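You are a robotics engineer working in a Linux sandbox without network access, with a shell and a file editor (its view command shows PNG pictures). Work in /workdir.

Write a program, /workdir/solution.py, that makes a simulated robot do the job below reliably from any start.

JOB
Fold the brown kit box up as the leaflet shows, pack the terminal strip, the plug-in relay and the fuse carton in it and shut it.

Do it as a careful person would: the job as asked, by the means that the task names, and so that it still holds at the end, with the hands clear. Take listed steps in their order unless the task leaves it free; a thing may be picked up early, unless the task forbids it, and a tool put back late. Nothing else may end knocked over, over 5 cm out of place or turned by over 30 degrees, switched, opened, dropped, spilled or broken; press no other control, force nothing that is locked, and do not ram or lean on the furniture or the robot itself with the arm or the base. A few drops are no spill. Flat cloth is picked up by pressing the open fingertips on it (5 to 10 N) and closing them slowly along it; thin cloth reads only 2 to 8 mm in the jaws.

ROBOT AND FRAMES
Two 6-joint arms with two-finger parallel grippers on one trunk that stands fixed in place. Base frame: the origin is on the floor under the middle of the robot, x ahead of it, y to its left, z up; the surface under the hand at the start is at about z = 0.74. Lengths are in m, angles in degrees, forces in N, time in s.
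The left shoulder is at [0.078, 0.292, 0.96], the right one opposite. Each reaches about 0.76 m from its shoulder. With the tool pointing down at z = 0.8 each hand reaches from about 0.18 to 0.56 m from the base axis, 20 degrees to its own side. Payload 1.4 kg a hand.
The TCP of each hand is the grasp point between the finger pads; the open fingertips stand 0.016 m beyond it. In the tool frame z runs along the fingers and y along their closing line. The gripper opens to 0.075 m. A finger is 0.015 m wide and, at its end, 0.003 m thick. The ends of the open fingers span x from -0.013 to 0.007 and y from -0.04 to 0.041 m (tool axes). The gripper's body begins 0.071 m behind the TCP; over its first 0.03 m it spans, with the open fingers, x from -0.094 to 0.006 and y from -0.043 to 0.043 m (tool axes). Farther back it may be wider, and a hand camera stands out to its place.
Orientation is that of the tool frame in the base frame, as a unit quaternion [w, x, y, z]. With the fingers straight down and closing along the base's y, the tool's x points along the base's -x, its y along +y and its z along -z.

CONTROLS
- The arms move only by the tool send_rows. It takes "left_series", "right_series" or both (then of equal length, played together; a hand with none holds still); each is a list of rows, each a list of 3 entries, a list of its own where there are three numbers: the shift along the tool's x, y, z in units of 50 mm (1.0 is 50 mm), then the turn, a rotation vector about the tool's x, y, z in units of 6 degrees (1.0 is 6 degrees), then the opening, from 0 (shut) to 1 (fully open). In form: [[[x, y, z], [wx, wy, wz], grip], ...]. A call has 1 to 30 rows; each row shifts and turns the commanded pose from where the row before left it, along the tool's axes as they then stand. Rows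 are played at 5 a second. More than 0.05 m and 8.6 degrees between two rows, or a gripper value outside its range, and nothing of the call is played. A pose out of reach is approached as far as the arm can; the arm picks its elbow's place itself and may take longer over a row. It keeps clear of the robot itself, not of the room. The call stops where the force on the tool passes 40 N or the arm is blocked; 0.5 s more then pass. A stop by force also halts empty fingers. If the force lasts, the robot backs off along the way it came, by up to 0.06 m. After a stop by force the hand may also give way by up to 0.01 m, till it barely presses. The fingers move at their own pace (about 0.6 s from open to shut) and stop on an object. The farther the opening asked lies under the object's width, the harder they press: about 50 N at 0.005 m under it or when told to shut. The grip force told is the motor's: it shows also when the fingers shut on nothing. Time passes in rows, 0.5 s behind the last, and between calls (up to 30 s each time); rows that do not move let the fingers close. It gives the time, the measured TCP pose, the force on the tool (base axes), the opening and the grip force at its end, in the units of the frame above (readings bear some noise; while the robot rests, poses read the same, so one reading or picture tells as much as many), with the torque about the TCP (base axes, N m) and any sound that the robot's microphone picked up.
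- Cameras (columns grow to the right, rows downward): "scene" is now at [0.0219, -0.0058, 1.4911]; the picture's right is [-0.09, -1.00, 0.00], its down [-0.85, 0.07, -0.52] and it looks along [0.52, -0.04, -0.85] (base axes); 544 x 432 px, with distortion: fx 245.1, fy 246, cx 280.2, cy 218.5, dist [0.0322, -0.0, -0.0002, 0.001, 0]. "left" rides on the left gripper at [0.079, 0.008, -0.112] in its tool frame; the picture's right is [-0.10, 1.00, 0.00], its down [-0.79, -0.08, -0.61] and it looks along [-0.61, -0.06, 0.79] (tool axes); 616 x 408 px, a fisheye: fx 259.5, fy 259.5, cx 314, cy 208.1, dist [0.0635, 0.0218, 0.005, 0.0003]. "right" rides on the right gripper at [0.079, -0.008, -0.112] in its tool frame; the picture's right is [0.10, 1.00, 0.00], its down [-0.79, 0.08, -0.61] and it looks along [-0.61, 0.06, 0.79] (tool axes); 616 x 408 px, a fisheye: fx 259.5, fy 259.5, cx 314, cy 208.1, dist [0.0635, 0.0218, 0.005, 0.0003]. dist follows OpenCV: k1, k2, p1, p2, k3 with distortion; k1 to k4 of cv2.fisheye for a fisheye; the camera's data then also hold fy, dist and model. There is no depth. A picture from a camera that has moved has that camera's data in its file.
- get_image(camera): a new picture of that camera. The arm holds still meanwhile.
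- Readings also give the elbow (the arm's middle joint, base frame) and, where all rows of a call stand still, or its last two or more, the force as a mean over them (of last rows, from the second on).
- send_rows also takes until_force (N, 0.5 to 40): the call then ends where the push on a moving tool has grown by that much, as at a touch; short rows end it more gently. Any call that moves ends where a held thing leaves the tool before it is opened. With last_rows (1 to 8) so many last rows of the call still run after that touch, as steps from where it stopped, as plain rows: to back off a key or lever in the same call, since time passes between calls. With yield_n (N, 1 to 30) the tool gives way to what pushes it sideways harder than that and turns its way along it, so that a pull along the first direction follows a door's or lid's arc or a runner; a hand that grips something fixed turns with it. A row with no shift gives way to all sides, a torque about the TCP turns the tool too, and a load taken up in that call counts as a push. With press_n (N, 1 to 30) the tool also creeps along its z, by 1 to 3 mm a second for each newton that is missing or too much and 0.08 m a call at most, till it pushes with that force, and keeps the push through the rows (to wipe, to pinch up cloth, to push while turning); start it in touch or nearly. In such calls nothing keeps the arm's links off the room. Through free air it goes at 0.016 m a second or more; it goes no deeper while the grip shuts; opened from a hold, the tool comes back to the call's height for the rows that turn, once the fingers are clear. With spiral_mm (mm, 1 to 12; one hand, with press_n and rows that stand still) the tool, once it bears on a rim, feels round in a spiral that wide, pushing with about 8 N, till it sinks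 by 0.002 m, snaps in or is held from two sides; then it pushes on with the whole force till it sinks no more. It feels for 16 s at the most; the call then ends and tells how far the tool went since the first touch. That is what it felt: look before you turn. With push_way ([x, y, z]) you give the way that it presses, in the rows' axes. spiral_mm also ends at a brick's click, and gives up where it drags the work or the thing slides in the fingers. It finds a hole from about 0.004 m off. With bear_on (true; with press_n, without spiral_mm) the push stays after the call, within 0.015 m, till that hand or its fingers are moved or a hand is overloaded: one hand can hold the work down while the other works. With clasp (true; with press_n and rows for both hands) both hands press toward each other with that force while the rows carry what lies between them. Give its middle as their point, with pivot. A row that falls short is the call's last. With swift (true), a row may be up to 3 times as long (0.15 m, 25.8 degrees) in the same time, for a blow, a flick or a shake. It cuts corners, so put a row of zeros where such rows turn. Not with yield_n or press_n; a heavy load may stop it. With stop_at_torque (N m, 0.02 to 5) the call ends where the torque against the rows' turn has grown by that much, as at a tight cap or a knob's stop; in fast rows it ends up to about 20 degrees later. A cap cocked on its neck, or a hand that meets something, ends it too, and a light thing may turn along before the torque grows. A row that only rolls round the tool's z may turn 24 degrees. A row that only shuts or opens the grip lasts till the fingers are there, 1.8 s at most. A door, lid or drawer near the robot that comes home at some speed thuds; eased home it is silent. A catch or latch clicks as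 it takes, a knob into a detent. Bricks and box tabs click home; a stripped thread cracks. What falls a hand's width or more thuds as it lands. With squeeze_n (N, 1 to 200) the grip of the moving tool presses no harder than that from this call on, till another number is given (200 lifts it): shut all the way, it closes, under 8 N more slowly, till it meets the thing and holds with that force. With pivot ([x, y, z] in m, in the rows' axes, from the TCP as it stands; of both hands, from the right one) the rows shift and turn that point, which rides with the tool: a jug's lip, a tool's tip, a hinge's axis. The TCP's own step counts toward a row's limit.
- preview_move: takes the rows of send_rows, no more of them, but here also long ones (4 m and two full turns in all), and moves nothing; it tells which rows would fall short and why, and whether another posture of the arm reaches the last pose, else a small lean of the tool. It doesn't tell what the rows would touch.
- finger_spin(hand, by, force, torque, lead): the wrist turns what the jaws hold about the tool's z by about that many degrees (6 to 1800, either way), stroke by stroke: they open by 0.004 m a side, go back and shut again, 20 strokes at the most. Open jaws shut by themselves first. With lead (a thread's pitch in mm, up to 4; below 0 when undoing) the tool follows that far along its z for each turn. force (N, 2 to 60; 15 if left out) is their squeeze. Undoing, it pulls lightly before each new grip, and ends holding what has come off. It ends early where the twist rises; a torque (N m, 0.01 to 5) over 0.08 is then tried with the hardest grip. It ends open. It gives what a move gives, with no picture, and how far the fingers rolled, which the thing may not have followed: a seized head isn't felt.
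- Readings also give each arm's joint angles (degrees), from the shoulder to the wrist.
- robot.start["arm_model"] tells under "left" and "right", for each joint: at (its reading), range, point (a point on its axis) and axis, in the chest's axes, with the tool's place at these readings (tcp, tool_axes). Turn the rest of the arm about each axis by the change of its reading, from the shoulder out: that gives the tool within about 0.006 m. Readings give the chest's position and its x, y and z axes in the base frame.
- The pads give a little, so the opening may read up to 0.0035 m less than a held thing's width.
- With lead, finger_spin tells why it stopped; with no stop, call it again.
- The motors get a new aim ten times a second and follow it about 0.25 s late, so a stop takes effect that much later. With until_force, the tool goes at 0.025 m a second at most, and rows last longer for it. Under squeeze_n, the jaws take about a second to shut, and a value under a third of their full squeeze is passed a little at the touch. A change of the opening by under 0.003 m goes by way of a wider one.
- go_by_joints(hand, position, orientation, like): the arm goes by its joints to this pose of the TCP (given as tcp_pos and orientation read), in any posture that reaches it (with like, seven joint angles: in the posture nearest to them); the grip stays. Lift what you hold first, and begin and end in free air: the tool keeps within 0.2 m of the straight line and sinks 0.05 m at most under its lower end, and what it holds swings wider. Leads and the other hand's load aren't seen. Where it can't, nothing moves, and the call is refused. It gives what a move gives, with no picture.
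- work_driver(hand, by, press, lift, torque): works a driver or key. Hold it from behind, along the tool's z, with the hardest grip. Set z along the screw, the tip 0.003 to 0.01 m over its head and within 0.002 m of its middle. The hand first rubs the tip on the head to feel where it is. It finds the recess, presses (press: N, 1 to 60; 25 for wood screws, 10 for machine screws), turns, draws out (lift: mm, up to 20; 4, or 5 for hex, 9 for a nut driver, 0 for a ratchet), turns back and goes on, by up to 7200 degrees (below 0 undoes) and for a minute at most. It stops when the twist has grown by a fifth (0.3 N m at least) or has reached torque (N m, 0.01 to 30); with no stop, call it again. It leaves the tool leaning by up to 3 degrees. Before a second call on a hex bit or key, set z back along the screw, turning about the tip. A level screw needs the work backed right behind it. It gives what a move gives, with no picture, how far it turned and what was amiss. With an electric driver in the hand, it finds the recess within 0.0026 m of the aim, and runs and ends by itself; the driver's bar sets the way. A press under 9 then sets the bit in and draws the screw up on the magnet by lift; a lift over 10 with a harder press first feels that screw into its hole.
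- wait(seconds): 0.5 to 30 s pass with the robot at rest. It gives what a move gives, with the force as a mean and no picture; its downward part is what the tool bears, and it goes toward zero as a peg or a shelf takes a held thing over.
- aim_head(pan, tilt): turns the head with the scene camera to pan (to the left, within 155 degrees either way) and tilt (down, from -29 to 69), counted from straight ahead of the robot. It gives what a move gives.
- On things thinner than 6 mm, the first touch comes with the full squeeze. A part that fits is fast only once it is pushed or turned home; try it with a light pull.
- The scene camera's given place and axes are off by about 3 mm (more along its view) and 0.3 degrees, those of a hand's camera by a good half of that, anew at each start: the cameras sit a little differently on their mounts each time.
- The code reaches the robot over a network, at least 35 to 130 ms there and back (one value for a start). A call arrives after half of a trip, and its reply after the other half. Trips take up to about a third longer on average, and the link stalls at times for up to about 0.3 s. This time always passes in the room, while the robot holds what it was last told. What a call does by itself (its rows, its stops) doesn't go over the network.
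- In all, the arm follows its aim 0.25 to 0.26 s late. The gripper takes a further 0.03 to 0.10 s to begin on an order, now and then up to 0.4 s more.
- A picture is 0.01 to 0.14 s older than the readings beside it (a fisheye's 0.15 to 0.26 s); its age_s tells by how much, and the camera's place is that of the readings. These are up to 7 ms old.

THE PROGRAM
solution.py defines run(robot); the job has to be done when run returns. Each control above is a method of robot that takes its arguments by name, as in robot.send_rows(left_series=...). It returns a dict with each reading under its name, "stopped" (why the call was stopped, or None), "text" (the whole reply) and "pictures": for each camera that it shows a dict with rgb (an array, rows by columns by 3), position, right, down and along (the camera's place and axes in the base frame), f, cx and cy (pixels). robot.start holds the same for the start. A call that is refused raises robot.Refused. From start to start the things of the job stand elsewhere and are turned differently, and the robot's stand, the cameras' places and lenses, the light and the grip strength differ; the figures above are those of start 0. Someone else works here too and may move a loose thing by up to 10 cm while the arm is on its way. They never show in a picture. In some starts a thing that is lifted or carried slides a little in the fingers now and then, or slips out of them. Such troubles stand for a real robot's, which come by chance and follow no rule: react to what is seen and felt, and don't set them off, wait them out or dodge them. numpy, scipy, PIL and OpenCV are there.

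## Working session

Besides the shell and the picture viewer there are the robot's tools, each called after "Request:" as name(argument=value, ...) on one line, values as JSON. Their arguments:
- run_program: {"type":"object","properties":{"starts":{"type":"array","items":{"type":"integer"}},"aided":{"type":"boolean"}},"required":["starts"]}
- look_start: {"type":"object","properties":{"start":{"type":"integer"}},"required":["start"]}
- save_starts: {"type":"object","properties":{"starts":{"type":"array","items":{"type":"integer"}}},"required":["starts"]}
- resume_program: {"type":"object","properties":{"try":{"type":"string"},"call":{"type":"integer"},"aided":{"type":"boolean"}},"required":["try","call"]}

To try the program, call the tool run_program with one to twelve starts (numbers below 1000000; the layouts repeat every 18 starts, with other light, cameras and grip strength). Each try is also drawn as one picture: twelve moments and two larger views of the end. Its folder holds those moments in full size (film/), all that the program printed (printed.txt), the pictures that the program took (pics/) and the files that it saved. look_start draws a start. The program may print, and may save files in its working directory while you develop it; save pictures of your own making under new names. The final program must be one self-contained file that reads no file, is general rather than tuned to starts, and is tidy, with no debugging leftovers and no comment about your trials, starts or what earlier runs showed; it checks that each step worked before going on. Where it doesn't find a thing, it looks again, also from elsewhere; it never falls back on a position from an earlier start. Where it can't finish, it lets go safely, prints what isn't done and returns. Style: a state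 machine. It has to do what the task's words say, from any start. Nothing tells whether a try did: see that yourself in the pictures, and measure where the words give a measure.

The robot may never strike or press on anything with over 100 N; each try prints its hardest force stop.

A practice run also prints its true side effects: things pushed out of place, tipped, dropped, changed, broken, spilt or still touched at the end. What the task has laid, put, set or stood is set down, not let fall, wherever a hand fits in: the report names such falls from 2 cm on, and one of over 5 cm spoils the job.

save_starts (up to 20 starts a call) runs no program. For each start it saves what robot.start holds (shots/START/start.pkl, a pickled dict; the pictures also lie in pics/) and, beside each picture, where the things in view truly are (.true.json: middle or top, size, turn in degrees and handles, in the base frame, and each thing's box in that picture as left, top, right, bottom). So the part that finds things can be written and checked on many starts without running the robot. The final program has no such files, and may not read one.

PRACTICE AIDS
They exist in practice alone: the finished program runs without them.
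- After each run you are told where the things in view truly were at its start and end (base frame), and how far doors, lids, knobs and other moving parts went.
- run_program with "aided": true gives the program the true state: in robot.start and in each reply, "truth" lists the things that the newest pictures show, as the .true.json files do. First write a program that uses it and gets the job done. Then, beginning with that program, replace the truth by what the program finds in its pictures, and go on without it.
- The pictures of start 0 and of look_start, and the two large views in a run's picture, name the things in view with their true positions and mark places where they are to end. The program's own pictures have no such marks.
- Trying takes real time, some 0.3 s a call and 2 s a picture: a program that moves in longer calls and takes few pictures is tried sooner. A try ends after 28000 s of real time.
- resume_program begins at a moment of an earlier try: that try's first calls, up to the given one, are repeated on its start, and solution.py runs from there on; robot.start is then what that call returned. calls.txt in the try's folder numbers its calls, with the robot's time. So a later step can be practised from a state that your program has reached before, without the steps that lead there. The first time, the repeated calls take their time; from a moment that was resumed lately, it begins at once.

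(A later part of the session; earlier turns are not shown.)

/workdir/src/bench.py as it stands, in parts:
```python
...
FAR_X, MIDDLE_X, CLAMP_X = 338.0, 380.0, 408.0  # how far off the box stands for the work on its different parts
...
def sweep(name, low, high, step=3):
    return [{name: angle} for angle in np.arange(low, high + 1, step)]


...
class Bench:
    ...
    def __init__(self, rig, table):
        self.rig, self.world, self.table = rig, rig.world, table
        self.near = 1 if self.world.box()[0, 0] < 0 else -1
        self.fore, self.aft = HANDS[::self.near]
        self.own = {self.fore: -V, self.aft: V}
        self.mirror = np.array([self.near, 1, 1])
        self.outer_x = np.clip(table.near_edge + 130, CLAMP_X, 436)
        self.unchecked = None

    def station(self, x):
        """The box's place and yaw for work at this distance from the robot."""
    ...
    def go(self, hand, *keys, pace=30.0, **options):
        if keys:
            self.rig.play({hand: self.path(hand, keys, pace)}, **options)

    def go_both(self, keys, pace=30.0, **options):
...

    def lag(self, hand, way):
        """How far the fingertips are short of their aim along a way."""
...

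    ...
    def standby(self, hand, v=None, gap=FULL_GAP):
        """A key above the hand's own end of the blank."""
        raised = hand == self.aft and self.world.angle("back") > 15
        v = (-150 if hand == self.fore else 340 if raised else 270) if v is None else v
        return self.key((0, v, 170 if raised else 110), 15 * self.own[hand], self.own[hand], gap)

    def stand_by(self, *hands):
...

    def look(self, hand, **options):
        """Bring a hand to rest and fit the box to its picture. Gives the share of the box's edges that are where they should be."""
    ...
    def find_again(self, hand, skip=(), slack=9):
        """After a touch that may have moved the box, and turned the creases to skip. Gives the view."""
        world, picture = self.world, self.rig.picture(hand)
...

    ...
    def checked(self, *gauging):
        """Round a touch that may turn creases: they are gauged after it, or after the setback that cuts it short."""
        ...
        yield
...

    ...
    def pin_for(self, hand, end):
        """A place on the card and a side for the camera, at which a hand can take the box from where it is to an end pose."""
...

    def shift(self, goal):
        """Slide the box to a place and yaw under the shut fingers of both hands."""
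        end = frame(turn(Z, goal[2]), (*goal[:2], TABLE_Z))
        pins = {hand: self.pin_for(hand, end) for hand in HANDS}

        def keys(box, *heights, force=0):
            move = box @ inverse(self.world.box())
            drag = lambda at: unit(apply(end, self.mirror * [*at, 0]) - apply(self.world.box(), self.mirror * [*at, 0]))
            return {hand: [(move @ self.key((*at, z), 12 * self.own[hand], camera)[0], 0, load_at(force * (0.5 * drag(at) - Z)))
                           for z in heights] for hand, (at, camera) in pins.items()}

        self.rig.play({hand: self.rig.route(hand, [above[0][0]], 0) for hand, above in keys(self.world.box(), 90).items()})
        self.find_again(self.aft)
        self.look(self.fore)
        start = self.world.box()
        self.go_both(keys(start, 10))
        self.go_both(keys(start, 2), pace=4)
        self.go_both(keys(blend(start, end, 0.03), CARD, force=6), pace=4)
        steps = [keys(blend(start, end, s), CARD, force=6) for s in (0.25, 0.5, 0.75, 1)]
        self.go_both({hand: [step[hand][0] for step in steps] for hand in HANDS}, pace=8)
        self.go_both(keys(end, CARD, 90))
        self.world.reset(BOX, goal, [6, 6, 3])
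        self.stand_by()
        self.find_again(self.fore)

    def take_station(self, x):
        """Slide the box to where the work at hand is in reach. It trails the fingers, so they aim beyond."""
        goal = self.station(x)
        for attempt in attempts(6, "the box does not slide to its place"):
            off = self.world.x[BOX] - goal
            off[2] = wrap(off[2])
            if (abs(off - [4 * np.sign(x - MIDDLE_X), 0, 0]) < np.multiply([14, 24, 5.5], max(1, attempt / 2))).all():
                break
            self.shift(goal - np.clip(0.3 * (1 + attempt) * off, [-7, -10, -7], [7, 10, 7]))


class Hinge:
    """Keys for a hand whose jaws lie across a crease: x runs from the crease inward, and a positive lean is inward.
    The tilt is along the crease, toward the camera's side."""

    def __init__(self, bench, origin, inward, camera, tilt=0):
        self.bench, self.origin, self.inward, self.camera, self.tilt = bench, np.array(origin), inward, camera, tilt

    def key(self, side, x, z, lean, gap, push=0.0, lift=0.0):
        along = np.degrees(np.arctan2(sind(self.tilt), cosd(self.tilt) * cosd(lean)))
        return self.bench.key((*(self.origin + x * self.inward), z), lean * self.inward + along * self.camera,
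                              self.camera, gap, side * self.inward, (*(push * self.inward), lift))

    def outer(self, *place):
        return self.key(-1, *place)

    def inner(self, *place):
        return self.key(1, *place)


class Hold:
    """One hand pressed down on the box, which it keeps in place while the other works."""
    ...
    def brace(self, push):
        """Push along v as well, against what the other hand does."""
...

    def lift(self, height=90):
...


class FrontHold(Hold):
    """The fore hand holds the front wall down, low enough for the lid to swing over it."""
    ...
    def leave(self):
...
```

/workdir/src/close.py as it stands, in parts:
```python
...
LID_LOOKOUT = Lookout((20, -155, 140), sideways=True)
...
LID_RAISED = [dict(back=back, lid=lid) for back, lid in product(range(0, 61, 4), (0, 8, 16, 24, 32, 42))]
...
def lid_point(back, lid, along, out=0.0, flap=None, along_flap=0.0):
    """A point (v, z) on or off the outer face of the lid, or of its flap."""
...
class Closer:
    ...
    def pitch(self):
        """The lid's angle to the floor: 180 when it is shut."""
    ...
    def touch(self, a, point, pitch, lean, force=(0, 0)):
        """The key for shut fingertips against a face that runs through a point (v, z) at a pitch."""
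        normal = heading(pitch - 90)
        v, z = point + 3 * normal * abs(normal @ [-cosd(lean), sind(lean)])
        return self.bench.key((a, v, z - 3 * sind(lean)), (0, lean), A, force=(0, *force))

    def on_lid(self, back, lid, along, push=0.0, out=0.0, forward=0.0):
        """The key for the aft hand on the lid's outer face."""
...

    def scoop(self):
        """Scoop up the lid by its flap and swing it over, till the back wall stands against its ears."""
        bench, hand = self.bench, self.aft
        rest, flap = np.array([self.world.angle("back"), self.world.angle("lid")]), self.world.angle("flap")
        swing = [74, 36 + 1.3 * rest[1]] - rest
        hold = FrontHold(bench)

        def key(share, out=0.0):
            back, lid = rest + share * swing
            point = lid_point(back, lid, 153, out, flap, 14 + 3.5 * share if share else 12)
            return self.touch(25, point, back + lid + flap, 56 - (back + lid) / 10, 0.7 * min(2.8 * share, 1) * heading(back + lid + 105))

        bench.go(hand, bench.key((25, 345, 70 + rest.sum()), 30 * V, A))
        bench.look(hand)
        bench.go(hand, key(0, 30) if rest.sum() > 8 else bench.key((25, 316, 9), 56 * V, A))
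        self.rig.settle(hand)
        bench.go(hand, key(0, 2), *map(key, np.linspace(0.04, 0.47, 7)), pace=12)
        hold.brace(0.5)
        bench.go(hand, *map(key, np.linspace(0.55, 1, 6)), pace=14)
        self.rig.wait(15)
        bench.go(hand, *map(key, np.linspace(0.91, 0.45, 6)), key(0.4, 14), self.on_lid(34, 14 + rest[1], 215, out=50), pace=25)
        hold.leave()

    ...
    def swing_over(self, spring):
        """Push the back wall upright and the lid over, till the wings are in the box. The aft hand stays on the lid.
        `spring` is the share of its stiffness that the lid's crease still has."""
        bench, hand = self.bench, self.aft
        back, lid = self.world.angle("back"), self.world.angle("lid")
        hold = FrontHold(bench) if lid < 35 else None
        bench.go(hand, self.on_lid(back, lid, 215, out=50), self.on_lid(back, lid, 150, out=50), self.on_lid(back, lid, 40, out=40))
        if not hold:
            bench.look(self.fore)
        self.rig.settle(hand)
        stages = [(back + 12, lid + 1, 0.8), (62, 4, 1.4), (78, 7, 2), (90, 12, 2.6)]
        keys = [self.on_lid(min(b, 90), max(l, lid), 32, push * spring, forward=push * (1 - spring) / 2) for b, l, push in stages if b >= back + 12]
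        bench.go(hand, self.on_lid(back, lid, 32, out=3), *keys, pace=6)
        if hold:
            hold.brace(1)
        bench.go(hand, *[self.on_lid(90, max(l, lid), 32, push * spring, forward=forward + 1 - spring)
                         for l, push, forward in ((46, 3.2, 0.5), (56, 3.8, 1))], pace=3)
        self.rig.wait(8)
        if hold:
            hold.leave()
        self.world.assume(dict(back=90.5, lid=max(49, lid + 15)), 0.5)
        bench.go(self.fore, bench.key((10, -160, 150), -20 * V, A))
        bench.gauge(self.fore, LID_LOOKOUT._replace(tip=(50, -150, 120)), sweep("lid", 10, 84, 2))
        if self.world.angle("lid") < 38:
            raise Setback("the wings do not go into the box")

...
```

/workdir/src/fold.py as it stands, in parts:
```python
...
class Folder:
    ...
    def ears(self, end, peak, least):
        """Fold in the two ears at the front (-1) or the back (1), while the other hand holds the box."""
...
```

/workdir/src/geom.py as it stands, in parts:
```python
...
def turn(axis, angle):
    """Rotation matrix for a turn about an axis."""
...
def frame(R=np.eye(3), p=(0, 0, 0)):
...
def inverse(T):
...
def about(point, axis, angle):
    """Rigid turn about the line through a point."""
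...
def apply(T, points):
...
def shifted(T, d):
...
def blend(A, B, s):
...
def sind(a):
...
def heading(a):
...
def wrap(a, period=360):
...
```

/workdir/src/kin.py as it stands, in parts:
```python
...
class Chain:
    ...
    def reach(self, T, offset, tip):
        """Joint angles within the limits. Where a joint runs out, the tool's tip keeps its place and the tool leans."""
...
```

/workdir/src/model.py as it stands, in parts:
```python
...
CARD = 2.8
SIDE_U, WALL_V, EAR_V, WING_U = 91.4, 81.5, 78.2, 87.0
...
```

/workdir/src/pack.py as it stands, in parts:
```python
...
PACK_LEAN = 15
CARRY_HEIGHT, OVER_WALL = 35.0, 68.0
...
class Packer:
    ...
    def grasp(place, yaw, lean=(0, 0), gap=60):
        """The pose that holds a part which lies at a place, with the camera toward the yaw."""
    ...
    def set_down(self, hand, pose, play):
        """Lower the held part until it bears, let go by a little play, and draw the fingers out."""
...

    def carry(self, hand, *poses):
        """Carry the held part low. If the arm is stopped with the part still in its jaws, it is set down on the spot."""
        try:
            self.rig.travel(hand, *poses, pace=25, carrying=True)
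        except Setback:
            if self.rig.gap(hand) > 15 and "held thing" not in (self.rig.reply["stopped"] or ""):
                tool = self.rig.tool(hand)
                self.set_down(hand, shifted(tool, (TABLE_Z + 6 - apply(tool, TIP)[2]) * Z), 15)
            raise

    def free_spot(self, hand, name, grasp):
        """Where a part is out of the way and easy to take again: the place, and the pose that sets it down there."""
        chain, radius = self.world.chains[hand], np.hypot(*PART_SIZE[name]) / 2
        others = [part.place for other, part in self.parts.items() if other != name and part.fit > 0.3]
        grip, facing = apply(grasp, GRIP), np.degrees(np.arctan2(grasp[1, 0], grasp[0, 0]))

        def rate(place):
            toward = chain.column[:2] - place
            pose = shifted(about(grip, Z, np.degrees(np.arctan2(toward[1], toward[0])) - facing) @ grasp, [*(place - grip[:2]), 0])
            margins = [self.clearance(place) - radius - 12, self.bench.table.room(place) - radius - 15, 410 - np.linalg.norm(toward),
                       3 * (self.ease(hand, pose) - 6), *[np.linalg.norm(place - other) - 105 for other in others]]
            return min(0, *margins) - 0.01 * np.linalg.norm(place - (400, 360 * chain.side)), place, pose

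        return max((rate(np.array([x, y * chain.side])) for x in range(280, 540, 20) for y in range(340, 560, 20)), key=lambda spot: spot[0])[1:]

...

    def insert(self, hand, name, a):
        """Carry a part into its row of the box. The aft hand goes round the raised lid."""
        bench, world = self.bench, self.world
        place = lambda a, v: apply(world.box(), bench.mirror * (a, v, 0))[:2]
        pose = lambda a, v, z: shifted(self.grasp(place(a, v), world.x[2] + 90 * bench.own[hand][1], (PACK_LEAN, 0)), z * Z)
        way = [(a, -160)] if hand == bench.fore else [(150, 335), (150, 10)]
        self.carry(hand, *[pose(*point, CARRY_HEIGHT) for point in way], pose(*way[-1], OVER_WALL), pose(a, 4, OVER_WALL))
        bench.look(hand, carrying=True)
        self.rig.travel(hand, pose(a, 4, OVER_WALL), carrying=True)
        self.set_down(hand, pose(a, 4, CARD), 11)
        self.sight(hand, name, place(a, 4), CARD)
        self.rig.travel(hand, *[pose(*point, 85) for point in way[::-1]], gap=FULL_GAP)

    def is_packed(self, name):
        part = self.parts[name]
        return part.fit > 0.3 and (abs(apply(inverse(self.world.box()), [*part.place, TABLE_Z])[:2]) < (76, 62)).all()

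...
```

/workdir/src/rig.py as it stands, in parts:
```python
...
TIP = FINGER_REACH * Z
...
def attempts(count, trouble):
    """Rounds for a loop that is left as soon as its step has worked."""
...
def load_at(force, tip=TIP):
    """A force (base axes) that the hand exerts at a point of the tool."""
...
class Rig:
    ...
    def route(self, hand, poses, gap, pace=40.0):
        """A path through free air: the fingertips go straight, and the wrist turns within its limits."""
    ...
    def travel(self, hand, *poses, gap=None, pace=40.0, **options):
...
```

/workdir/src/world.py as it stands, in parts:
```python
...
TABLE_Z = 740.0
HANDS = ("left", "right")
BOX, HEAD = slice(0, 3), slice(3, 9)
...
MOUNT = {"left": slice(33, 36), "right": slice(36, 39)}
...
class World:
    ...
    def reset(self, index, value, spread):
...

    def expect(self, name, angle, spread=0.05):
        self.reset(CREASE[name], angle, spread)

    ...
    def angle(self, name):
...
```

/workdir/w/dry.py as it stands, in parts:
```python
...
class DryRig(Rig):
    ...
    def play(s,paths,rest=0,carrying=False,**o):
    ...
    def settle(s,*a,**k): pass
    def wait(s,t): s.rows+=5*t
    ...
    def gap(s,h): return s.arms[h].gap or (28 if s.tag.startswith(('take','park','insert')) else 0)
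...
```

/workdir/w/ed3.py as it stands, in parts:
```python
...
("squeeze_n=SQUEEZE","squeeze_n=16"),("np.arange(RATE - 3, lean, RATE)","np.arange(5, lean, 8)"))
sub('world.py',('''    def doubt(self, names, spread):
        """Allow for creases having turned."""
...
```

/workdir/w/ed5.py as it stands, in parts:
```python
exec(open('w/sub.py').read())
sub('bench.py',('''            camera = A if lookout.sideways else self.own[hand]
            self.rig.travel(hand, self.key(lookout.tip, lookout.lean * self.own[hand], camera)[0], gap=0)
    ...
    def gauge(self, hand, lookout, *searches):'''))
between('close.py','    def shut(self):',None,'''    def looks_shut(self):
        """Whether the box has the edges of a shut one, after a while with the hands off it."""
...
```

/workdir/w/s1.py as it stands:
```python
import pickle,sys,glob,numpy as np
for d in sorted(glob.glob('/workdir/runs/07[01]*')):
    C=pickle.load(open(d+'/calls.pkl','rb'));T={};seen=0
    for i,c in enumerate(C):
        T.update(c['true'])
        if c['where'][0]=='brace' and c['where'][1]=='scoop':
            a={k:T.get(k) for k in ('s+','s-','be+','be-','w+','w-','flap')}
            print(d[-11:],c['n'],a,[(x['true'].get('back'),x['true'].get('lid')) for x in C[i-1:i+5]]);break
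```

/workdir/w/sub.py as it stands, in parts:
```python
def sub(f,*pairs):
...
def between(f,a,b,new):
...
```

```bash
cd /workdir; python3 w/s1.py 2>&1 | cut -c1-250 | tail -40; python3 w/z1.py 2>&1 | cut -c1-250 | tail -30; cat w/dry.py | head -60
```

```text
070_start18 776 {'s+': 88.8, 's-': 88.8, 'be+': 94.4, 'be-': 91.9, 'w+': 94.1, 'w-': 91.2, 'flap': 52.7} [(None, 14.6), (None, 14.6), (None, 14.9), (None, 15.2), (None, 3.3), (None, 3.2)]
070_start19 756 {'s+': 88.7, 's-': 88.7, 'be+': 93.4, 'be-': 89.5, 'w+': 95.6, 'w-': 91.6, 'flap': 48.0} [(None, 14.5), (None, 14.5), (None, 16.6), (None, 16.9), (None, 5.2), (None, 5.1)]
070_start21 819 {'s+': 88.8, 's-': 88.8, 'be+': 94.1, 'be-': 93.4, 'w+': 95.0, 'w-': 90.9, 'flap': 66.3} [(None, 14.9), (None, 14.9), (None, 14.2), (None, 12.0), (None, 0.3), (None, 0.1)]
070_start22 752 {'s+': 88.8, 's-': 88.8, 'be+': 92.8, 'be-': 93.7, 'w+': 92.1, 'w-': 94.0, 'flap': 67.4} [(None, 14.4), (None, 14.3), (None, 13.2), (None, 11.1), (None, 0.2), (None, 0.1)]
070_start24 629 {'s+': 88.9, 's-': 89.0, 'be+': 93.8, 'be-': 88.8, 'w+': 95.8, 'w-': 92.4, 'flap': 61.4} [(None, 14.8), (None, 14.8), (None, 15.5), (None, 16.0), (None, 4.2), (None, 4.1)]
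070_start26 747 {'s+': 88.8, 's-': 88.8, 'be+': 93.9, 'be-': 91.1, 'w+': 94.7, 'w-': 91.8, 'flap': 65.6} [(None, 14.9), (None, 14.9), (None, 12.9), (None, 13.0), (None, 0.3), (None, 0.2)]
070_start29 911 {'s+': 89.3, 's-': 88.9, 'be+': 93.5, 'be-': 91.7, 'w+': 95.5, 'w-': 91.4, 'flap': 56.3} [(None, 15.0), (None, 15.0), (90.6, 16.9), (90.6, 17.1), (43.9, 5.4), (43.9, 5.4)]
070_start30 705 {'s+': 88.8, 's-': 88.8, 'be+': 93.7, 'be-': 87.5, 'w+': 95.6, 'w-': 90.7, 'flap': 53.1} [(None, 16.4), (None, 16.4), (None, 18.9), (None, 19.3), (None, 7.4), (None, 7.4)]
070_start31 746 {'s+': 88.8, 's-': 88.8, 'be+': 94.2, 'be-': 89.3, 'w+': 95.9, 'w-': 91.3, 'flap': 64.0} [(None, 14.5), (None, 14.5), (None, 13.1), (None, 13.1), (None, 0.3), (None, 0.0)]
070_start33 783 {'s+': 88.8, 's-': 88.8, 'be+': 93.2, 'be-': 93.0, 'w+': 95.4, 'w-': 91.3, 'flap': 64.5} [(None, 14.6), (None, 14.1), (89.0, 13.4), (90.6, 11.6), (None, 0.1), (None, -0.1)]
070_start34 1126 {'s+': 89.2, 's-': 88.8, 'be+': 93.3, 'be-': 92.7, 'w+': 94.8, 'w-': 92.0, 'flap': 63.0} [(None, 16.5), (None, 16.5), (87.2, 17.6), (88.0, 16.9), (42.4, 5.7), (41.8, 5.6)]
070_start35 819 {'s+': 88.9, 's-': 89.1, 'be+': 94.0, 'be-': 93.8, 'w+': 92.3, 'w-': 94.5, 'flap': 67.5} [(None, 17.4), (None, 17.3), (None, 18.1), (None, 16.4), (None, 5.8), (None, 5.8)]
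071_start36 772 {'s+': 88.8, 's-': 89.2, 'be+': 94.2, 'be-': 91.5, 'w+': 94.9, 'w-': 91.3, 'flap': 67.2} [(None, 14.9), (None, 14.9), (None, 13.2), (None, 11.8), (None, 0.3), (None, 0.3)]
071_start37 848 {'s+': 89.7, 's-': 88.8, 'be+': 93.9, 'be-': 92.0, 'w+': 95.8, 'w-': 91.1, 'flap': 49.8} [(None, 23.5), (None, 23.7), (3.9, 28.6), (3.9, 28.4), (None, 28.4), (None, 28.4)]
071_start38 784 {'s+': 88.9, 's-': 88.9, 'be+': 93.5, 'be-': 89.7, 'w+': 96.9, 'w-': 91.3, 'flap': 62.0} [(None, 14.7), (None, 14.7), (None, 14.4), (None, 14.6), (None, 0.3), (None, 0.1)]
071_start40 712 {'s+': 89.1, 's-': 89.7, 'be+': 93.6, 'be-': 94.0, 'w+': 92.1, 'w-': 94.7, 'flap': 55.6} [(None, 14.5), (None, 14.5), (None, 13.3), (None, 12.1), (None, 0.3), (None, 0.1)]
071_start41 760 {'s+': 88.8, 's-': 88.8, 'be+': 93.5, 'be-': 91.0, 'w+': 94.9, 'w-': 91.9, 'flap': 61.6} [(None, 14.1), (None, 14.1), (90.6, 14.6), (90.6, 14.8), (None, 0.3), (None, 0.3)]
071_start43 648 {'s+': 88.7, 's-': 88.7, 'be+': 93.6, 'be-': 92.1, 'w+': 95.2, 'w-': 92.0, 'flap': 68.0} [(None, 25.6), (None, 25.6), (4.2, None), (4.2, None), (None, 14.9), (None, 14.9)]
071_start45 740 {'s+': 88.8, 's-': 88.8, 'be+': 93.7, 'be-': 89.8, 'w+': 96.5, 'w-': 92.2, 'flap': 59.7} [(None, 14.8), (None, 14.8), (None, 15.5), (None, 15.8), (None, 4.1), (None, 3.9)]
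071_start46 784 {'s+': 88.9, 's-': 88.9, 'be+': 93.9, 'be-': 92.8, 'w+': 95.2, 'w-': 90.5, 'flap': 63.1} [(None, 14.6), (None, 14.6), (90.6, 13.8), (90.6, 14.1), (None, 0.3), (None, 0.3)]
071_start50 821 {'s+': 89.7, 's-': 89.0, 'be+': 94.1, 'be-': 93.7, 'w+': 95.2, 'w-': 91.5, 'flap': 60.1} [(None, 20.1), (None, 20.1), (None, 21.7), (None, 19.4), (None, 8.1), (None, 8.1)]
071_start52 807 {'s+': 89.9, 's-': 88.8, 'be+': 93.8, 'be-': 91.1, 'w+': 95.1, 'w-': 92.0, 'flap': 52.7} [(None, 14.8), (None, 14.8), (None, 18.1), (None, 18.4), (None, 6.8), (None, 6.6)]
071_start53 849 {'s+': 88.9, 's-': 89.2, 'be+': 87.7, 'be-': 93.3, 'w+': 93.5, 'w-': 96.8, 'flap': 55.0} [(None, 16.1), (None, 16.1), (None, 19.3), (None, 19.6), (None, 7.6), (None, 7.5)]
070_start33 l hold [-3] prise [0 1 1 1 1 1 1] shift [1 1 1 0 0 0 1] stroke [-2] wall [0 0]
070_start33 r hold [-6 -6 -5] prise [-2 -1 -2 -1 -3 -3] shift [-1  0  0 -1 -1 -2 -2] stroke [-4]
070_start34 l hold [-8] prise [-4 -6 -4 -5 -4 -5 -2] shift [-2 -6 -1 -3 -1 -3 -2] stroke [-2 -3 -3 -4] wall [-1 -2 -1 -3 -3]
070_start34 r hold [-6 -5 -5] prise [-1 -1 -2 -1 -1 -2 -2] shift [-1 -2  0  0 -1  0 -1] stroke [-3]
070_start35 l hold [-2 -3 -3] prise [ 1  0  1  0 -1 -1] shift [ 0 -3 -5  1  2  1 -1] stroke [-3]
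070_start35 r hold [-6] prise [-4 -2 -3 -3 -2 -3] shift [-3  0  0 -2 -2 -1 -1] stroke [-4] wall [-2 -2]
071_start36 l hold [-2] prise [2 1 2 1] shift [2 2 2 1 1 2 2] stroke [0] wall [1 2]
071_start36 r hold [-7 -5 -6] prise [-3 -3 -3] shift [-2  0  0 -2 -1 -2 -2] stroke [-5]
071_start37 l hold [-6] prise [-5 -3 -3 -3 -3 -2 -3] shift [-2 -2 -2 -2 -1 -1] stroke [-5 -5] wall [-2 -2 -2 -2 -2 -2 -2]
071_start37 r hold [-5 -4 -4 -4] prise [ 0  0  1  0 -1 -2] shift [ 0  0 -1  0  0  0] stroke [-2]
071_start38 l hold [-3] prise [ 0  1  1 -1  0  0  0] shift [0 1 0 0 0 0 1] stroke [-1] wall [1 0]
071_start38 r hold [-6 -5 -5] prise [-2 -2 -2 -1  0 -2] shift [-1 -1 -2 -2 -1 -1 -1] stroke [-4]
071_start40 l hold [-6 -5 -6] prise [-2 -1 -2 -2] shift [-1 -1 -2 -1 -2 -2 -2] stroke [-3]
071_start40 r hold [-3] prise [0 1 0 0] shift [ 0 -2 -1 -1  0  0 -1] stroke [-3] wall [0 0]
071_start41 l hold [-4] prise [-2 -1 -1 -1] shift [0 0 0 0 1 2 2] stroke [-2] wall [ 0 -1  0]
071_start41 r hold [-1 -2 -2] prise [1 1 2 2 0] shift [1 3 2 2 2 1 2] stroke [-1]
071_start43 l hold [-6] prise [-4 -4 -3 -4 -4] shift [-3 -4 -4 -4 -3 -3] stroke [-6] wall [-3 -5 -6 -4 -3 -6 -6]
071_start43 r hold [-2 -3 -3] prise [2 2 2 2 0 0] shift [0 0 1 0 1 0] stroke [-2]
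071_start45 l hold [-3] prise [0 1 0 1 0] shift [-1 -1 -1 -1  0  0  1] stroke [-4] wall [0]
071_start45 r hold [ 0 -1 -1] prise [3 3 4 3 2] shift [3 0 3 3 3 2 2] stroke [-1]
071_start46 l hold [-3] prise [0 2 1 1 1 0] shift [2 3 0 0 0 0 0] stroke [-2] wall [-1  0]
071_start46 r hold [-7 -5 -6] prise [-1  0  0  0 -2 -2 -2] shift [-1 -3 -1 -2 -1 -1 -1] stroke [-4]
071_start48 l shift [-2 -3  1 -1  0 -1 -2]
071_start48 r shift [ 0 -4 -2 -6 -2 -7 -2]
071_start50 l hold [-5] prise [-2 -1 -1 -1 -1 -1] shift [-1 -2 -1 -1 -2 -1 -1] stroke [-3 -3] wall [-1 -1]
071_start50 r hold [-5 -5 -4] prise [-2 -2  0  0 -1] shift [-1  0 -1 -1 -1 -1 -1] stroke [-3]
071_start52 l hold [-6] prise [-4 -2 -3 -3 -3 -2 -2] shift [-1 -4  0 -1  0  0  0] stroke [-2 -2] wall [-2 -2]
071_start52 r hold [-1 -1 -1] prise [3 3 3 3 2 1] shift [3 2 3 3 3 3 3] stroke [0]
071_start53 l hold [2 0 0] prise [5 4 3 3 3 3] shift [ 4 -1 -8  5  2  5  6] stroke [1]
071_start53 r hold [-5] prise [-3 -2 -2 -2 -3 -2] shift [-3  0  0 -1 -2 -2 -2] stroke [-3 -3] wall [-2 -2]
# dry run of the whole job against a stand-in robot: joint room, hand clearance, trunk clearance
import sys,pickle,glob,json
exec(''.join(open(f'/workdir/src/{n}.py').read() for n in 'head geom kin model camera track0 world find rig bench fold pack close job'.split()))
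from scipy.spatial import ConvexHull,cKDTree
np.set_printoptions(suppress=True, linewidth=200, precision=1)
src=open('/workdir/w/tools.py').read(); exec(src[src.index('def cloud'):src.index('def draw')])
class DryRig(Rig):
    def __init__(s,st):
        s.world=World(st); s.arms={h:Arm(read_pose(st,h)) for h in HANDS}; s.worst={}; s.tag=''; s.clicks=0; s.held=None; s.reply={'stopped':None}; s.rows=0
    def mark(s,k,v,info):
        k=(s.tag,k)
        if k not in s.worst or v<s.worst[k][0]: s.worst[k]=(v,info)
    def joints(s,h): return s.world.chains[h].solve(s.arms[h].aim)[0]
    def play(s,paths,rest=0,carrying=False,**o):
        C={h:s.commands(h,p) for h,p in paths.items()}; n=max(map(len,paths.values())); s.rows+=n+rest+3
        for i in range(n):
            for h,p in paths.items():
                a=s.arms[h]; a.aim,a.gap,a.load=p[min(i,len(p)-1)]; a.command=C[h][min(i,len(p)-1)][0]
                ch=s.world.chains[h]; q,r=ch.solve(a.aim); at=apply(inverse(s.world.box())@a.aim,TIP); q2,r2=ch.solve(a.command)
                s.mark('room '+h[0],min(r,r2+2,q[2]-35),(np.round(at),np.round(q)))
                b=apply(a.command,HAND_BALLS[:,:3]); s.mark('body '+h[0],(np.hypot(np.maximum(b[:,0]-150,0),np.maximum(b[:,2]-880,0))-HAND_BALLS[:,3]).min(),np.round(at))
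            if i%2==0 or i==n-1:
                L,R=s.arms['left'],s.arms['right']; gl,gr=round(L.gap/15)*15,round(R.gap/15)*15
                if np.linalg.norm(L.aim[:3,3]-R.aim[:3,3])<420: s.mark('hands',min(between(L.aim,gl,R.aim,gr),between(L.command,gl,R.command,gr)),np.round(at))
        if o.get('squeeze_n')==25: s.clicks+=2
    def settle(s,*a,**k): pass
    def wait(s,t): s.rows+=5*t
    def tool(s,h): return s.arms[h].aim
    def gap(s,h): return s.arms[h].gap or (28 if s.tag.startswith(('take','park','insert')) else 0)
    def report(s):
        for (t,k),(v,i) in s.worst.items():
            if v<{'r':4,'b':8,"h":62}[k[0]]: print('  ',t,k,round(v),i)
NEXT={}
def gauge(b,hand,lookout,*searches):
    if lookout:
        camera = A if lookout.sideways else b.own[hand]
        b.rig.travel(hand, b.key(lookout.tip, lookout.lean * b.own[hand], camera)[0], gap=0)
    t=b.rig.tag.split()[0]
    for g in searches[:1]:
      for n in g[0]:
        a=b.world.angle(n); k=n if isinstance(n,str) else n[0]
        v={'prise':14 if a<5 else 25,'stroke':93 if k=='wing' else 88,'ear':92,'raise_front':50 if k=='front' else 20,'roll_front':FRONT_HOME.get(k),'scoop':43*(k=='back'),'swing_over':51,'tuck':90,'press_flush':92}.get(t)
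        if t=='prise' and k in FRONT_CREASES: v=14*(k=='top')
        if t=='clamp': v=52 if k=='flap' else 70 if n[1]*b.near>0 else 93 if k=='wing' else 88
        b.world.expect(n,v)
Bench.gauge=gauge; Bench.look=Bench.find_again=lambda *a,**k:1
def tagged(cls,n):
    f=getattr(cls,n)
    def g(self,*a,**k):
        self.rig.tag=n+' '+' '.join(str(x) for x in a if isinstance(x,(str,int)))+f' x{self.world.x[0]:.0f}'; return f(self,*a,**k)
    setattr(cls,n,g)
for c,ns in ((Folder,"prise clamp stroke ears ear raise_front roll_front"),(Bench,"shift"),(Packer,"take park insert"),(Closer,"scoop swing_over poise tuck press_flush")):
    for n in ns.split(): tagged(c,n)
def sight(p,hand,name,place,floor=0):
    if p.rig.tag.startswith(('park','insert')):
        T=p.rig.arms[hand].aim; p.parts[name]=Sighting(np.array(place),np.degrees(np.arctan2(T[1,0],T[0,0])),1)
        if p.rig.tag.startswith('park'): print('   parked',name,np.round(place))
    return p.parts[name]
Packer.sight=sight
for s in eval(sys.argv[1]):
```

```bash
cd /workdir; exec 2>&1; cat > /tmp/e1.py <<'Q'
exec(open('w/sub.py').read())
between('bench.py','    def shift(self, goal):','class Hinge:','''    def shift(self, goal):
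        """Slide the box to a place and yaw under the shut fingers of both hands. A firm touch first tells each hand
        how high the card lies, and the fingers press the harder the more slides the box has needed."""
        end = frame(turn(Z, goal[2]), (*goal[:2], TABLE_Z))
        pins, level = {hand: self.pin_for(hand, end) for hand in HANDS}, dict.fromkeys(HANDS, 0.0)
        weight, self.slides = min(6 + 2 * (self.slides // 2), 12), self.slides + 1

        def keys(box, *heights, down=0, pull=0):
            move = box @ inverse(self.world.box())
            way = lambda at: apply(end, self.mirror * [*at, 0]) - apply(self.world.box(), self.mirror * [*at, 0])
            load = lambda at: load_at(pull * way(at) / max(np.linalg.norm(way(at)), 15) - down * Z)
            return {hand: [(move @ self.key((*at, z + level[hand]), 12 * self.own[hand], camera)[0], 0, load(at)) for z in heights]
                    for hand, (at, camera) in pins.items()}

        self.rig.play({hand: self.rig.route(hand, [above[0][0]], 0) for hand, above in keys(self.world.box(), 90).items()})
        self.find_again(self.aft)
        self.look(self.fore)
        start = self.world.box()
        self.go_both(keys(start, 10))
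        self.go_both(keys(start, 2), pace=4)
        self.go_both(keys(start, CARD - 1, down=14), pace=4, rest=1)
        level = {hand: np.clip(-self.lag(hand, Z), -6, 6) for hand in HANDS}
        steps = [keys(blend(start, end, s), CARD - 0.5, down=weight, pull=weight / 2) for s in (0.03, 0.25, 0.5, 0.75, 1)]
        self.go_both({hand: [step[hand][0] for step in steps] for hand in HANDS}, pace=8)
        self.go_both(keys(end, CARD, 90))
        self.world.reset(BOX, goal, [6, 6, 3])
        for hand in HANDS:
            self.world.felt_level(hand, level[hand])
        self.stand_by()
        self.find_again(self.fore)

    def take_station(self, x):
        """Slide the box to where the work at hand is in reach. It trails the fingers, so they aim beyond."""
        goal = self.station(x)
        for attempt in attempts(6, "the box does not slide to its place"):
            off = self.world.x[BOX] - goal
            off[2] = wrap(off[2])
            if (abs(off - [4 * np.sign(x - MIDDLE_X), 0, 0]) < np.multiply([14, 24, 5.5], max(1, attempt / 2))).all():
                break
            self.shift(goal - np.clip(0.3 * (1 + attempt) * off, [-7, -10, -7], [7, 10, 7]))
        self.slides = 0


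''')
sub('bench.py',('''        self.unchecked = None

    def station''','''        self.unchecked, self.slides = None, 0

    def station'''),('self.world.angle("back") > 15','self.world.angle("back") > 6'))
sub('world.py',('''    def expect(self''','''    def felt_level(self, hand, error):
        """Learn from fingertips that seemed to lie too high by so much as they touched: their camera sits farther back."""
        mount = self.x[MOUNT[hand]]
        mount[2] = np.clip(mount[2] - 0.5 * error, -5, 5)

    def expect(self'''))
between('close.py','    def scoop(self):','        if hold:\n            hold.brace(1)','''    def tilt_tray(self):
        """Break in the back wall's crease: one hand pins that wall to the table, and the other tilts the tray up by a side.
        While that crease is fresh, a lifted lid may give at its own crease instead."""
        bench, hand = self.bench, self.fore
        bench.go(hand, bench.standby(hand, gap=40))
        hold = Hold(bench, self.aft, (10, 113, CARD), 34 * V, A, 17)
        astride = lambda z, gap: bench.key((SIDE_U + 0.5, -38, z), -22 * V, -V, gap)

        def key(angle, push=0.0):
            box = self.world.box()
            tilt = box @ about(np.array([0, WALL_V, CARD / 2]), X, -angle)
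            return tilt @ inverse(box) @ astride(29, 0)[0], 0, load_at(push * tilt[:3, :3] @ [0, 0.28, 0.96])

        bench.go(hand, astride(80, 40))
        bench.look(hand)
        bench.go(hand, astride(29, 40), pace=12)
        self.rig.settle(hand)
        bench.go(hand, key(0), rest=4, squeeze_n=20)
        bench.go(hand, *[key(angle, min(angle / 12, 1.2)) for angle in np.linspace(4, 38, 8)], pace=8, rest=1)
        self.rig.wait(8)
        bench.go(hand, *[key(angle, (angle - 12) / 26) for angle in np.linspace(32, 7, 5)], pace=10)
        hold.lift()
        bench.go(hand, key(2), pace=6)
        bench.go(hand, astride(31, 40), rest=2, squeeze_n=50)
        bench.go(hand, astride(90, 40))
        self.world.expect("back", 14, 4)
        bench.stand_by()

    def scoop(self):
        """Scoop up the lid by its flap and swing it over, till the back wall stands against its ears."""
        bench, hand = self.bench, self.aft
        rest, flap = self.world.angle("lid"), self.world.angle("flap")
        first = max(self.world.angle("back") - 5, 0) / 82
        hold = FrontHold(bench)

        def key(share, out=0.0):
            back, lid = 82 * share, rest + share * (26 + 0.3 * rest)
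            point = lid_point(back, lid, 153, out, flap, 14 + 3.5 * share if share else 12)
            return self.touch(25, point, back + lid + flap, 56 - (back + lid) / 10, 0.7 * min(2.8 * share, 1) * heading(back + lid + 100))

        bench.go(hand, bench.key((25, 345, 70 + 2 * self.pitch()), 30 * V, A))
        bench.look(hand)
        bench.go(hand, key(first, 30) if self.pitch() > 8 else bench.key((25, 316, 9), 56 * V, A))
        self.rig.settle(hand)
        bench.go(hand, key(first, 2), *map(key, np.linspace(first + 0.04, 0.47, 7)), pace=12)
        hold.brace(0.5)
        bench.go(hand, *map(key, np.linspace(0.55, 1, 6)), pace=14)
        self.rig.wait(15)
        bench.go(hand, *map(key, np.linspace(0.91, 0.45, 6)), key(0.4, 14), self.on_lid(34, 14 + rest, 215, out=50), pace=25)
        hold.leave()

    def way_under(self, back, lid):
        """Keys that take the aft hand in under the raised lid."""
        return [self.on_lid(back, lid, along, out=out) for along, out in ((215, 50), (150, 50), (40, 40))]

    def push_upright(self, spring):
        """From under the lid, push the back wall upright. `spring` is the share of its stiffness that the lid's crease still has."""
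        back, lid = self.world.angle("back"), self.world.angle("lid")
        self.rig.settle(self.aft)
        stages = [(back + 12, lid + 1, 0.8), (45, 0, 1.2), (62, 4, 1.4), (78, 7, 2), (90, 12, 2.6)]
        keys = [self.on_lid(min(b, 90), max(l, lid), 32, push * spring, forward=push * (1 - spring) / 2) for b, l, push in stages if b >= back + 12]
        self.bench.go(self.aft, self.on_lid(back, lid, 32, out=3), *keys, pace=6)

    def heave(self):
        """Raise the back wall by a push close to it, for a lid that has been bent already."""
        bench, lid = self.bench, self.world.angle("lid")
        hold = FrontHold(bench)
        bench.go(self.aft, *self.way_under(self.world.angle("back"), lid))
        self.push_upright(1)
        self.rig.wait(15)
        bench.go(self.aft, *[self.on_lid(back, lid, 32) for back in (75, 60, 45)], pace=8)
        bench.go(self.aft, *self.way_under(42, lid)[::-1])
        hold.leave()

    def back_wall(self):
        bench = self.bench
        for attempt in attempts(7, "the back wall does not come up"):
            if self.world.angle("back") > 25:
                break
            if self.pitch() < 7:
                bench.take_station(CLAMP_X)
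            fresh = self.pitch() < 7 and attempt % 3 < 2
            with bench.checked(self.fore, LID_LOOKOUT, sweep("back", 0, 30, 2) if fresh else LID_RAISED):
                if fresh:
                    self.tilt_tray()
                elif self.pitch() < 38:
                    self.scoop()
                else:
                    self.heave()

    def swing_over(self, spring):
        """Push the back wall upright and the lid over, till the wings are in the box. The aft hand stays on the lid."""
        bench, hand = self.bench, self.aft
        lid = self.world.angle("lid")
        hold = FrontHold(bench) if lid < 35 else None
        bench.go(hand, *self.way_under(self.world.angle("back"), lid))
        if not hold:
            bench.look(self.fore)
        self.push_upright(spring)
''')
sub('close.py',('return self.bench.key((a, v, z - 3 * sind(lean)),','return self.bench.key((a, v, max(z - 3 * sind(lean), 0)),'))
between('pack.py','    def carry(self','    def free_spot','''    def put_back(self, hand, *way):
        """After a setback that has left the part in the jaws, set it down at the end of a way, or on the spot."""
        if self.rig.gap(hand) > 15 and "held thing" not in (self.rig.reply["stopped"] or ""):
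            if way:
                self.rig.travel(hand, *way, pace=25, carrying=True)
            tool = self.rig.tool(hand)
            self.set_down(hand, shifted(tool, (TABLE_Z + 6 - apply(tool, TIP)[2]) * Z), 15)

    def carry(self, hand, *poses):
        try:
            self.rig.travel(hand, *poses, pace=25, carrying=True)
        except Setback:
            self.put_back(hand)
            raise

''')
between('pack.py','    def insert(self','        self.rig.travel(hand, pose(a, 4, OVER_WALL), carrying=True)','''    def insert(self, hand, name, a):
        """Carry a part low up to the box, and over the wall into its row. The aft hand goes round the raised lid."""
        bench, world = self.bench, self.world
        place = lambda a, v: apply(world.box(), bench.mirror * (a, v, 0))[:2]
        pose = lambda a, v, z: shifted(self.grasp(place(a, v), world.x[2] + 90 * bench.own[hand][1], (PACK_LEAN, 0)), z * Z)
        start = bench.mirror * apply(inverse(world.box()), self.rig.tool(hand)[:3, 3])
        beside = start[0] > 110 and -125 < start[1] < 335
        way = [(150, 335), (150, 10)] if hand == bench.aft else [(150, 10) if beside else (a, -160)]
        outside = [pose(*way[-1], OVER_WALL), pose(*way[-1], CARRY_HEIGHT)]
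        self.carry(hand, *[pose(*point, CARRY_HEIGHT) for point in (way[-1:] if beside else way)], outside[0], pose(a, 4, OVER_WALL))
        try:
            bench.look(hand, carrying=True)
        except Setback:
            self.put_back(hand, *outside)
            raise
''')
Q
python3 /tmp/e1.py; sed -i 's/"scoop swing_over poise tuck press_flush"/"tilt_tray scoop heave swing_over poise tuck press_flush"/' src/dev.py w/dry.py
sed -i "s/'scoop':43\*(k=='back'),/'tilt_tray':14,'scoop':43*(k=='back'),/" w/dry.py
sed -n 60,90p w/dry.py; python3 w/dry.py "[0]" | grep -v "^   parked" | tail -40
```

```text
for s in eval(sys.argv[1]):
    st=pickle.load(open(f'/workdir/shots/{s}/start.pkl','rb')); T={}
    for f in glob.glob(f'/workdir/shots/{s}/pics/*.true.json'):
        for t in json.load(open(f))['things']: T[t['name']]=t
    j=Job.__new__(Job); j.rig=rig=DryRig(st); j.world=w=rig.world; b=T['brown kit box']; w.reset(BOX,[b['centre'][0]*1000,b['centre'][1]*1000,b['yaw']],1)
    parts={n:Sighting(np.array(T[n]['centre'][:2])*1000,T[n]['yaw'],1) for n in PART_SIZE}
    p=Picture(st['pictures']['scene']); w.hide_arms('scene',p,st); view=TopView(p,p.pose,0,5); loose=distance_to_blank(w.box(),view.places)<15
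    for q in parts.values(): loose|=np.linalg.norm(view.places-q.place,axis=-1)<65
    j.bench=bench=Bench(rig,Table(view,loose)); j.folder,j.packer,j.closer=Folder(bench),Packer(bench,parts),Closer(bench)
    print(s,w.x[BOX],'outer',bench.outer_x,[np.round(q.place) for q in parts.values()]); rig.tag='survey'; rig.retire(*HANDS)
    for hand,v in ((bench.fore,-30),(bench.aft,150)):
        for twist,height in ((0,170),(40,110),(-40,110)): rig.travel(hand,rig.vantage(hand,apply(w.box(),(0,v,0))[:2],height,twist))
        rig.retire(hand)
    state='clear'
    try:
        while state!='done':
            if len(sys.argv)>2 and state==sys.argv[2]: bench.take_station(FAR_X); break
            state=getattr(j,state)()
    except Setback as e: print('  SETBACK',state,e)
    rig.report(); print('   time',rig.rows/5)
0 [ 431.   54. -157.] outer 430.0 [array([384., 279.]), array([653., 136.]), array([ 504., -406.])]
   tilt_tray  x401 hands 49 [92.  5. 98.]
   poise  x401 hands 62 [25. 23. 71.]
   time 928.0
```

```bash
cd /workdir; for s in 37 38 46 50; do echo == $s; grep -n -B3 "stopped.*force\|stopped.*40" runs/071_start$s/log.txt | cut -c1-210 | head -24; done; cat w/calls.py
```

```text
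== 37
43-  #213 p34 gauge l 0.71 box 408,41,178 err [-5.4  4.5  0.1] s+ 13(-1) be- -13(-0)
44-> #213 t335 r600 clamp left  48 12 122 0
45-  #219 p35 look l 0.78 box 408,41,178 err [-7.7  5.   0.6]
46:   !! call 221 stopped stopped in row 3 (left hand): the force on the tool passed its limit at 40 N (the readings are from after the stop); the commanded pose is now the measured one
47:Setback while raising the sides: stopped in row 3 (left hand): the force on the tool passed its limit at 40 N (the readings are from after the stop); the commanded pose is now the measured one
--
126-  #689 p106 gauge r 0.62 box 408,52,179 err [-5.1  3.1 -1.1] be+ 94(-3) w+ 15(-3)
127-> #689 t1377 r2324 clamp right  40 12 122 0
128-  #693 p107 look r 0.82 box 408,52,179 err [-4.   3.9 -0.7] be+ 94(-3) w+ 15(-3)
129:   !! call 698 stopped stopped in row 3 (right hand): the force on the tool passed its limit at 40 N (the readings are from after the stop); the commanded pose is now the measured one
130:Setback while creasing the wings and the flap: stopped in row 3 (right hand): the force on the tool passed its limit at 40 N (the readings are from after the stop); the commanded pose is now the measured on
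== 38
44-  #212 p35 gauge l 0.91 box 402,41,179 err [-3.7 -1.4 -0.7] s+ 14(+0) be- -12(-0)
45-> #212 t328 r586 clamp left  48 14 122 0
46-  #217 p36 look l 0.95 box 402,41,179 err [-4.3 -0.6 -0.4]
47:   !! call 221 stopped stopped in row 3 (left hand): the force on the tool passed its limit at 40 N (the readings are from after the stop); the commanded pose is now the measured one
48:Setback while raising the sides: stopped in row 3 (left hand): the force on the tool passed its limit at 40 N (the readings are from after the stop); the commanded pose is now the measured one
== 46
42-  #192 p34 gauge l 0.92 box 396,57,-180 err [ 5.  -8.5 -0.6] s+ 15(-1) be- -12(-1)
43-> #192 t310 r542 clamp left  48 14 122 0
44-  #199 p35 look l 0.78 box 396,57,-180 err [ 4.8 -8.5 -0.5]
45:   !! call 202 stopped stopped in row 3 (left hand): the force on the tool passed its limit at 40 N (the readings are from after the stop); the commanded pose is now the measured one
46:Setback while raising the sides: stopped in row 3 (left hand): the force on the tool passed its limit at 40 N (the readings are from after the stop); the commanded pose is now the measured one
--
111-  #563 p93 gauge r 0.68 box 401,65,179 err [  1.  -13.   -1.8] w+ 14(-1)
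112-> #563 t1120 r1871 clamp right  40 13 122 0
113-  #570 p94 look r 0.76 box 401,65,179 err [  1.7 -11.9  -1.9]
114:   !! call 572 stopped stopped in row 3 (right hand): the force on the tool passed its limit at 40 N (the readings are from after the stop); the commanded pose is now the measured one
115:Setback while creasing the wings and the flap: stopped in row 3 (right hand): the force on the tool passed its limit at 40 N (the readings are from after the stop); the commanded pose is now the measured on
--
121-  #608 p100 gauge r 0.72 box 402,66,180 err [  1.  -13.8  -2.4] w+ 25(+2)
122-> #608 t1204 r1991 clamp right  40 27 122 0
123-  #612 p101 look r 0.75 box 402,66,180 err [  1.1 -12.8  -2.2]
124:   !! call 617 stopped stopped in row 4 (right hand): the force on the tool passed its limit at 40 N (the readings are from after the stop); the commanded pose is now the measured one
125:Setback while creasing the wings and the flap: stopped in row 4 (right hand): the force on the tool passed its limit at 40 N (the readings are from after the stop); the commanded pose is now the measured on
--
143-  #721 p119 gauge r 0.90 box 410,64,180 err [  1.3 -13.   -1.9] flap 22(+0)
144-> #721 t1440 r2316 clamp right  39 22 98
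145-  #725 p120 look r 0.72 box 410,64,180 err [  1.3 -13.3  -2.1]
146:   !! call 728 stopped stopped in row 2 (right hand): the force on the tool passed its limit at 40 N (the readings are from after the stop); the commanded pose is now the measured one
147:Setback while creasing the wings and the flap: stopped in row 2 (right hand): the force on the tool passed its limit at 40 N (the readings are from after the stop); the commanded pose is now the measured on
== 50
46-  #238 p34 gauge l 0.96 box 408,47,178 err [ 1.7 -0.2 -0.3] s- 88(+0) fe- -13(+0)
47-> #238 t342 r583 prise left  48 -0 27
48-  #245 p35 look l 0.88 box 408,47,178 err [ 1.1  0.6 -0.4]
49:   !! call 248 stopped stopped in row 4 (left hand): the force on the tool passed its limit at 40 N (the readings are from after the stop); the commanded pose is now the measured one
50:Setback while raising the sides: stopped in row 4 (left hand): the force on the tool passed its limit at 40 N (the readings are from after the stop); the commanded pose is now the measured one
import pickle,sys,glob,numpy as np
np.set_printoptions(suppress=True, linewidth=250, precision=1)
d=sorted(glob.glob('/workdir/runs/'+sys.argv[1]+'*'))[-1];C=pickle.load(open(d+'/calls.pkl','rb'));a,b=int(sys.argv[2]),int(sys.argv[3]);opt=sys.argv[4] if len(sys.argv)>4 else ''
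last=None;told={}
f=lambda v,p=0:','.join(f'{x:.{p}f}' for x in v)
for c in C:
    if a<=c['n']<=b and (c['where'][0]!='wait' or c['where'][1]!='picture'):
        out=''
        for h in('left','right'):
            r=c[h]
            if last and np.allclose(r['qcmd'],last[h]['qcmd'],atol=1e-3) and r['gapcmd']==last[h]['gapcmd'] and not (opt.count('a') or c['where'][0]=='wait' and r['load'][:3].any()): continue
            tip=np.r_[r['load'][3:] if r['load'][3:].any() else [0,0,16],1];B=np.linalg.inv(c['box']);m=np.array([c['near'] or 1,1,1])
            at=(B@r['tool']@tip)[:3]*m;aim=(B@r['aim']@tip)[:3]*m
            out+=f" {h[0]} [{f(at)}] off[{f(at-aim)}] g{r['gap']:.0f}/{r['grip']:.0f} F[{f(B[:3,:3]@np.array(r['force'])*m)}]"
            if 'q' in opt: out+=f" q[{f(r['q'])}] dq[{f(r['q']-r['qaim'],1)}] c[{f(r['qcmd']-r['qaim'],1)}]"
        ch={k:round(v) for k,v in c['true'].items() if abs(v-told.get(k,0))>1.5};told.update(ch)
        print(f"#{c['n']} {'<'.join(w[:7] for w in c['where'][:2] if w!='go')}{out}",' '.join(f'{k}={v}' for k,v in ch.items()),c['heard'] or '',(c['stop'] or '')[:50])
    last=c
```

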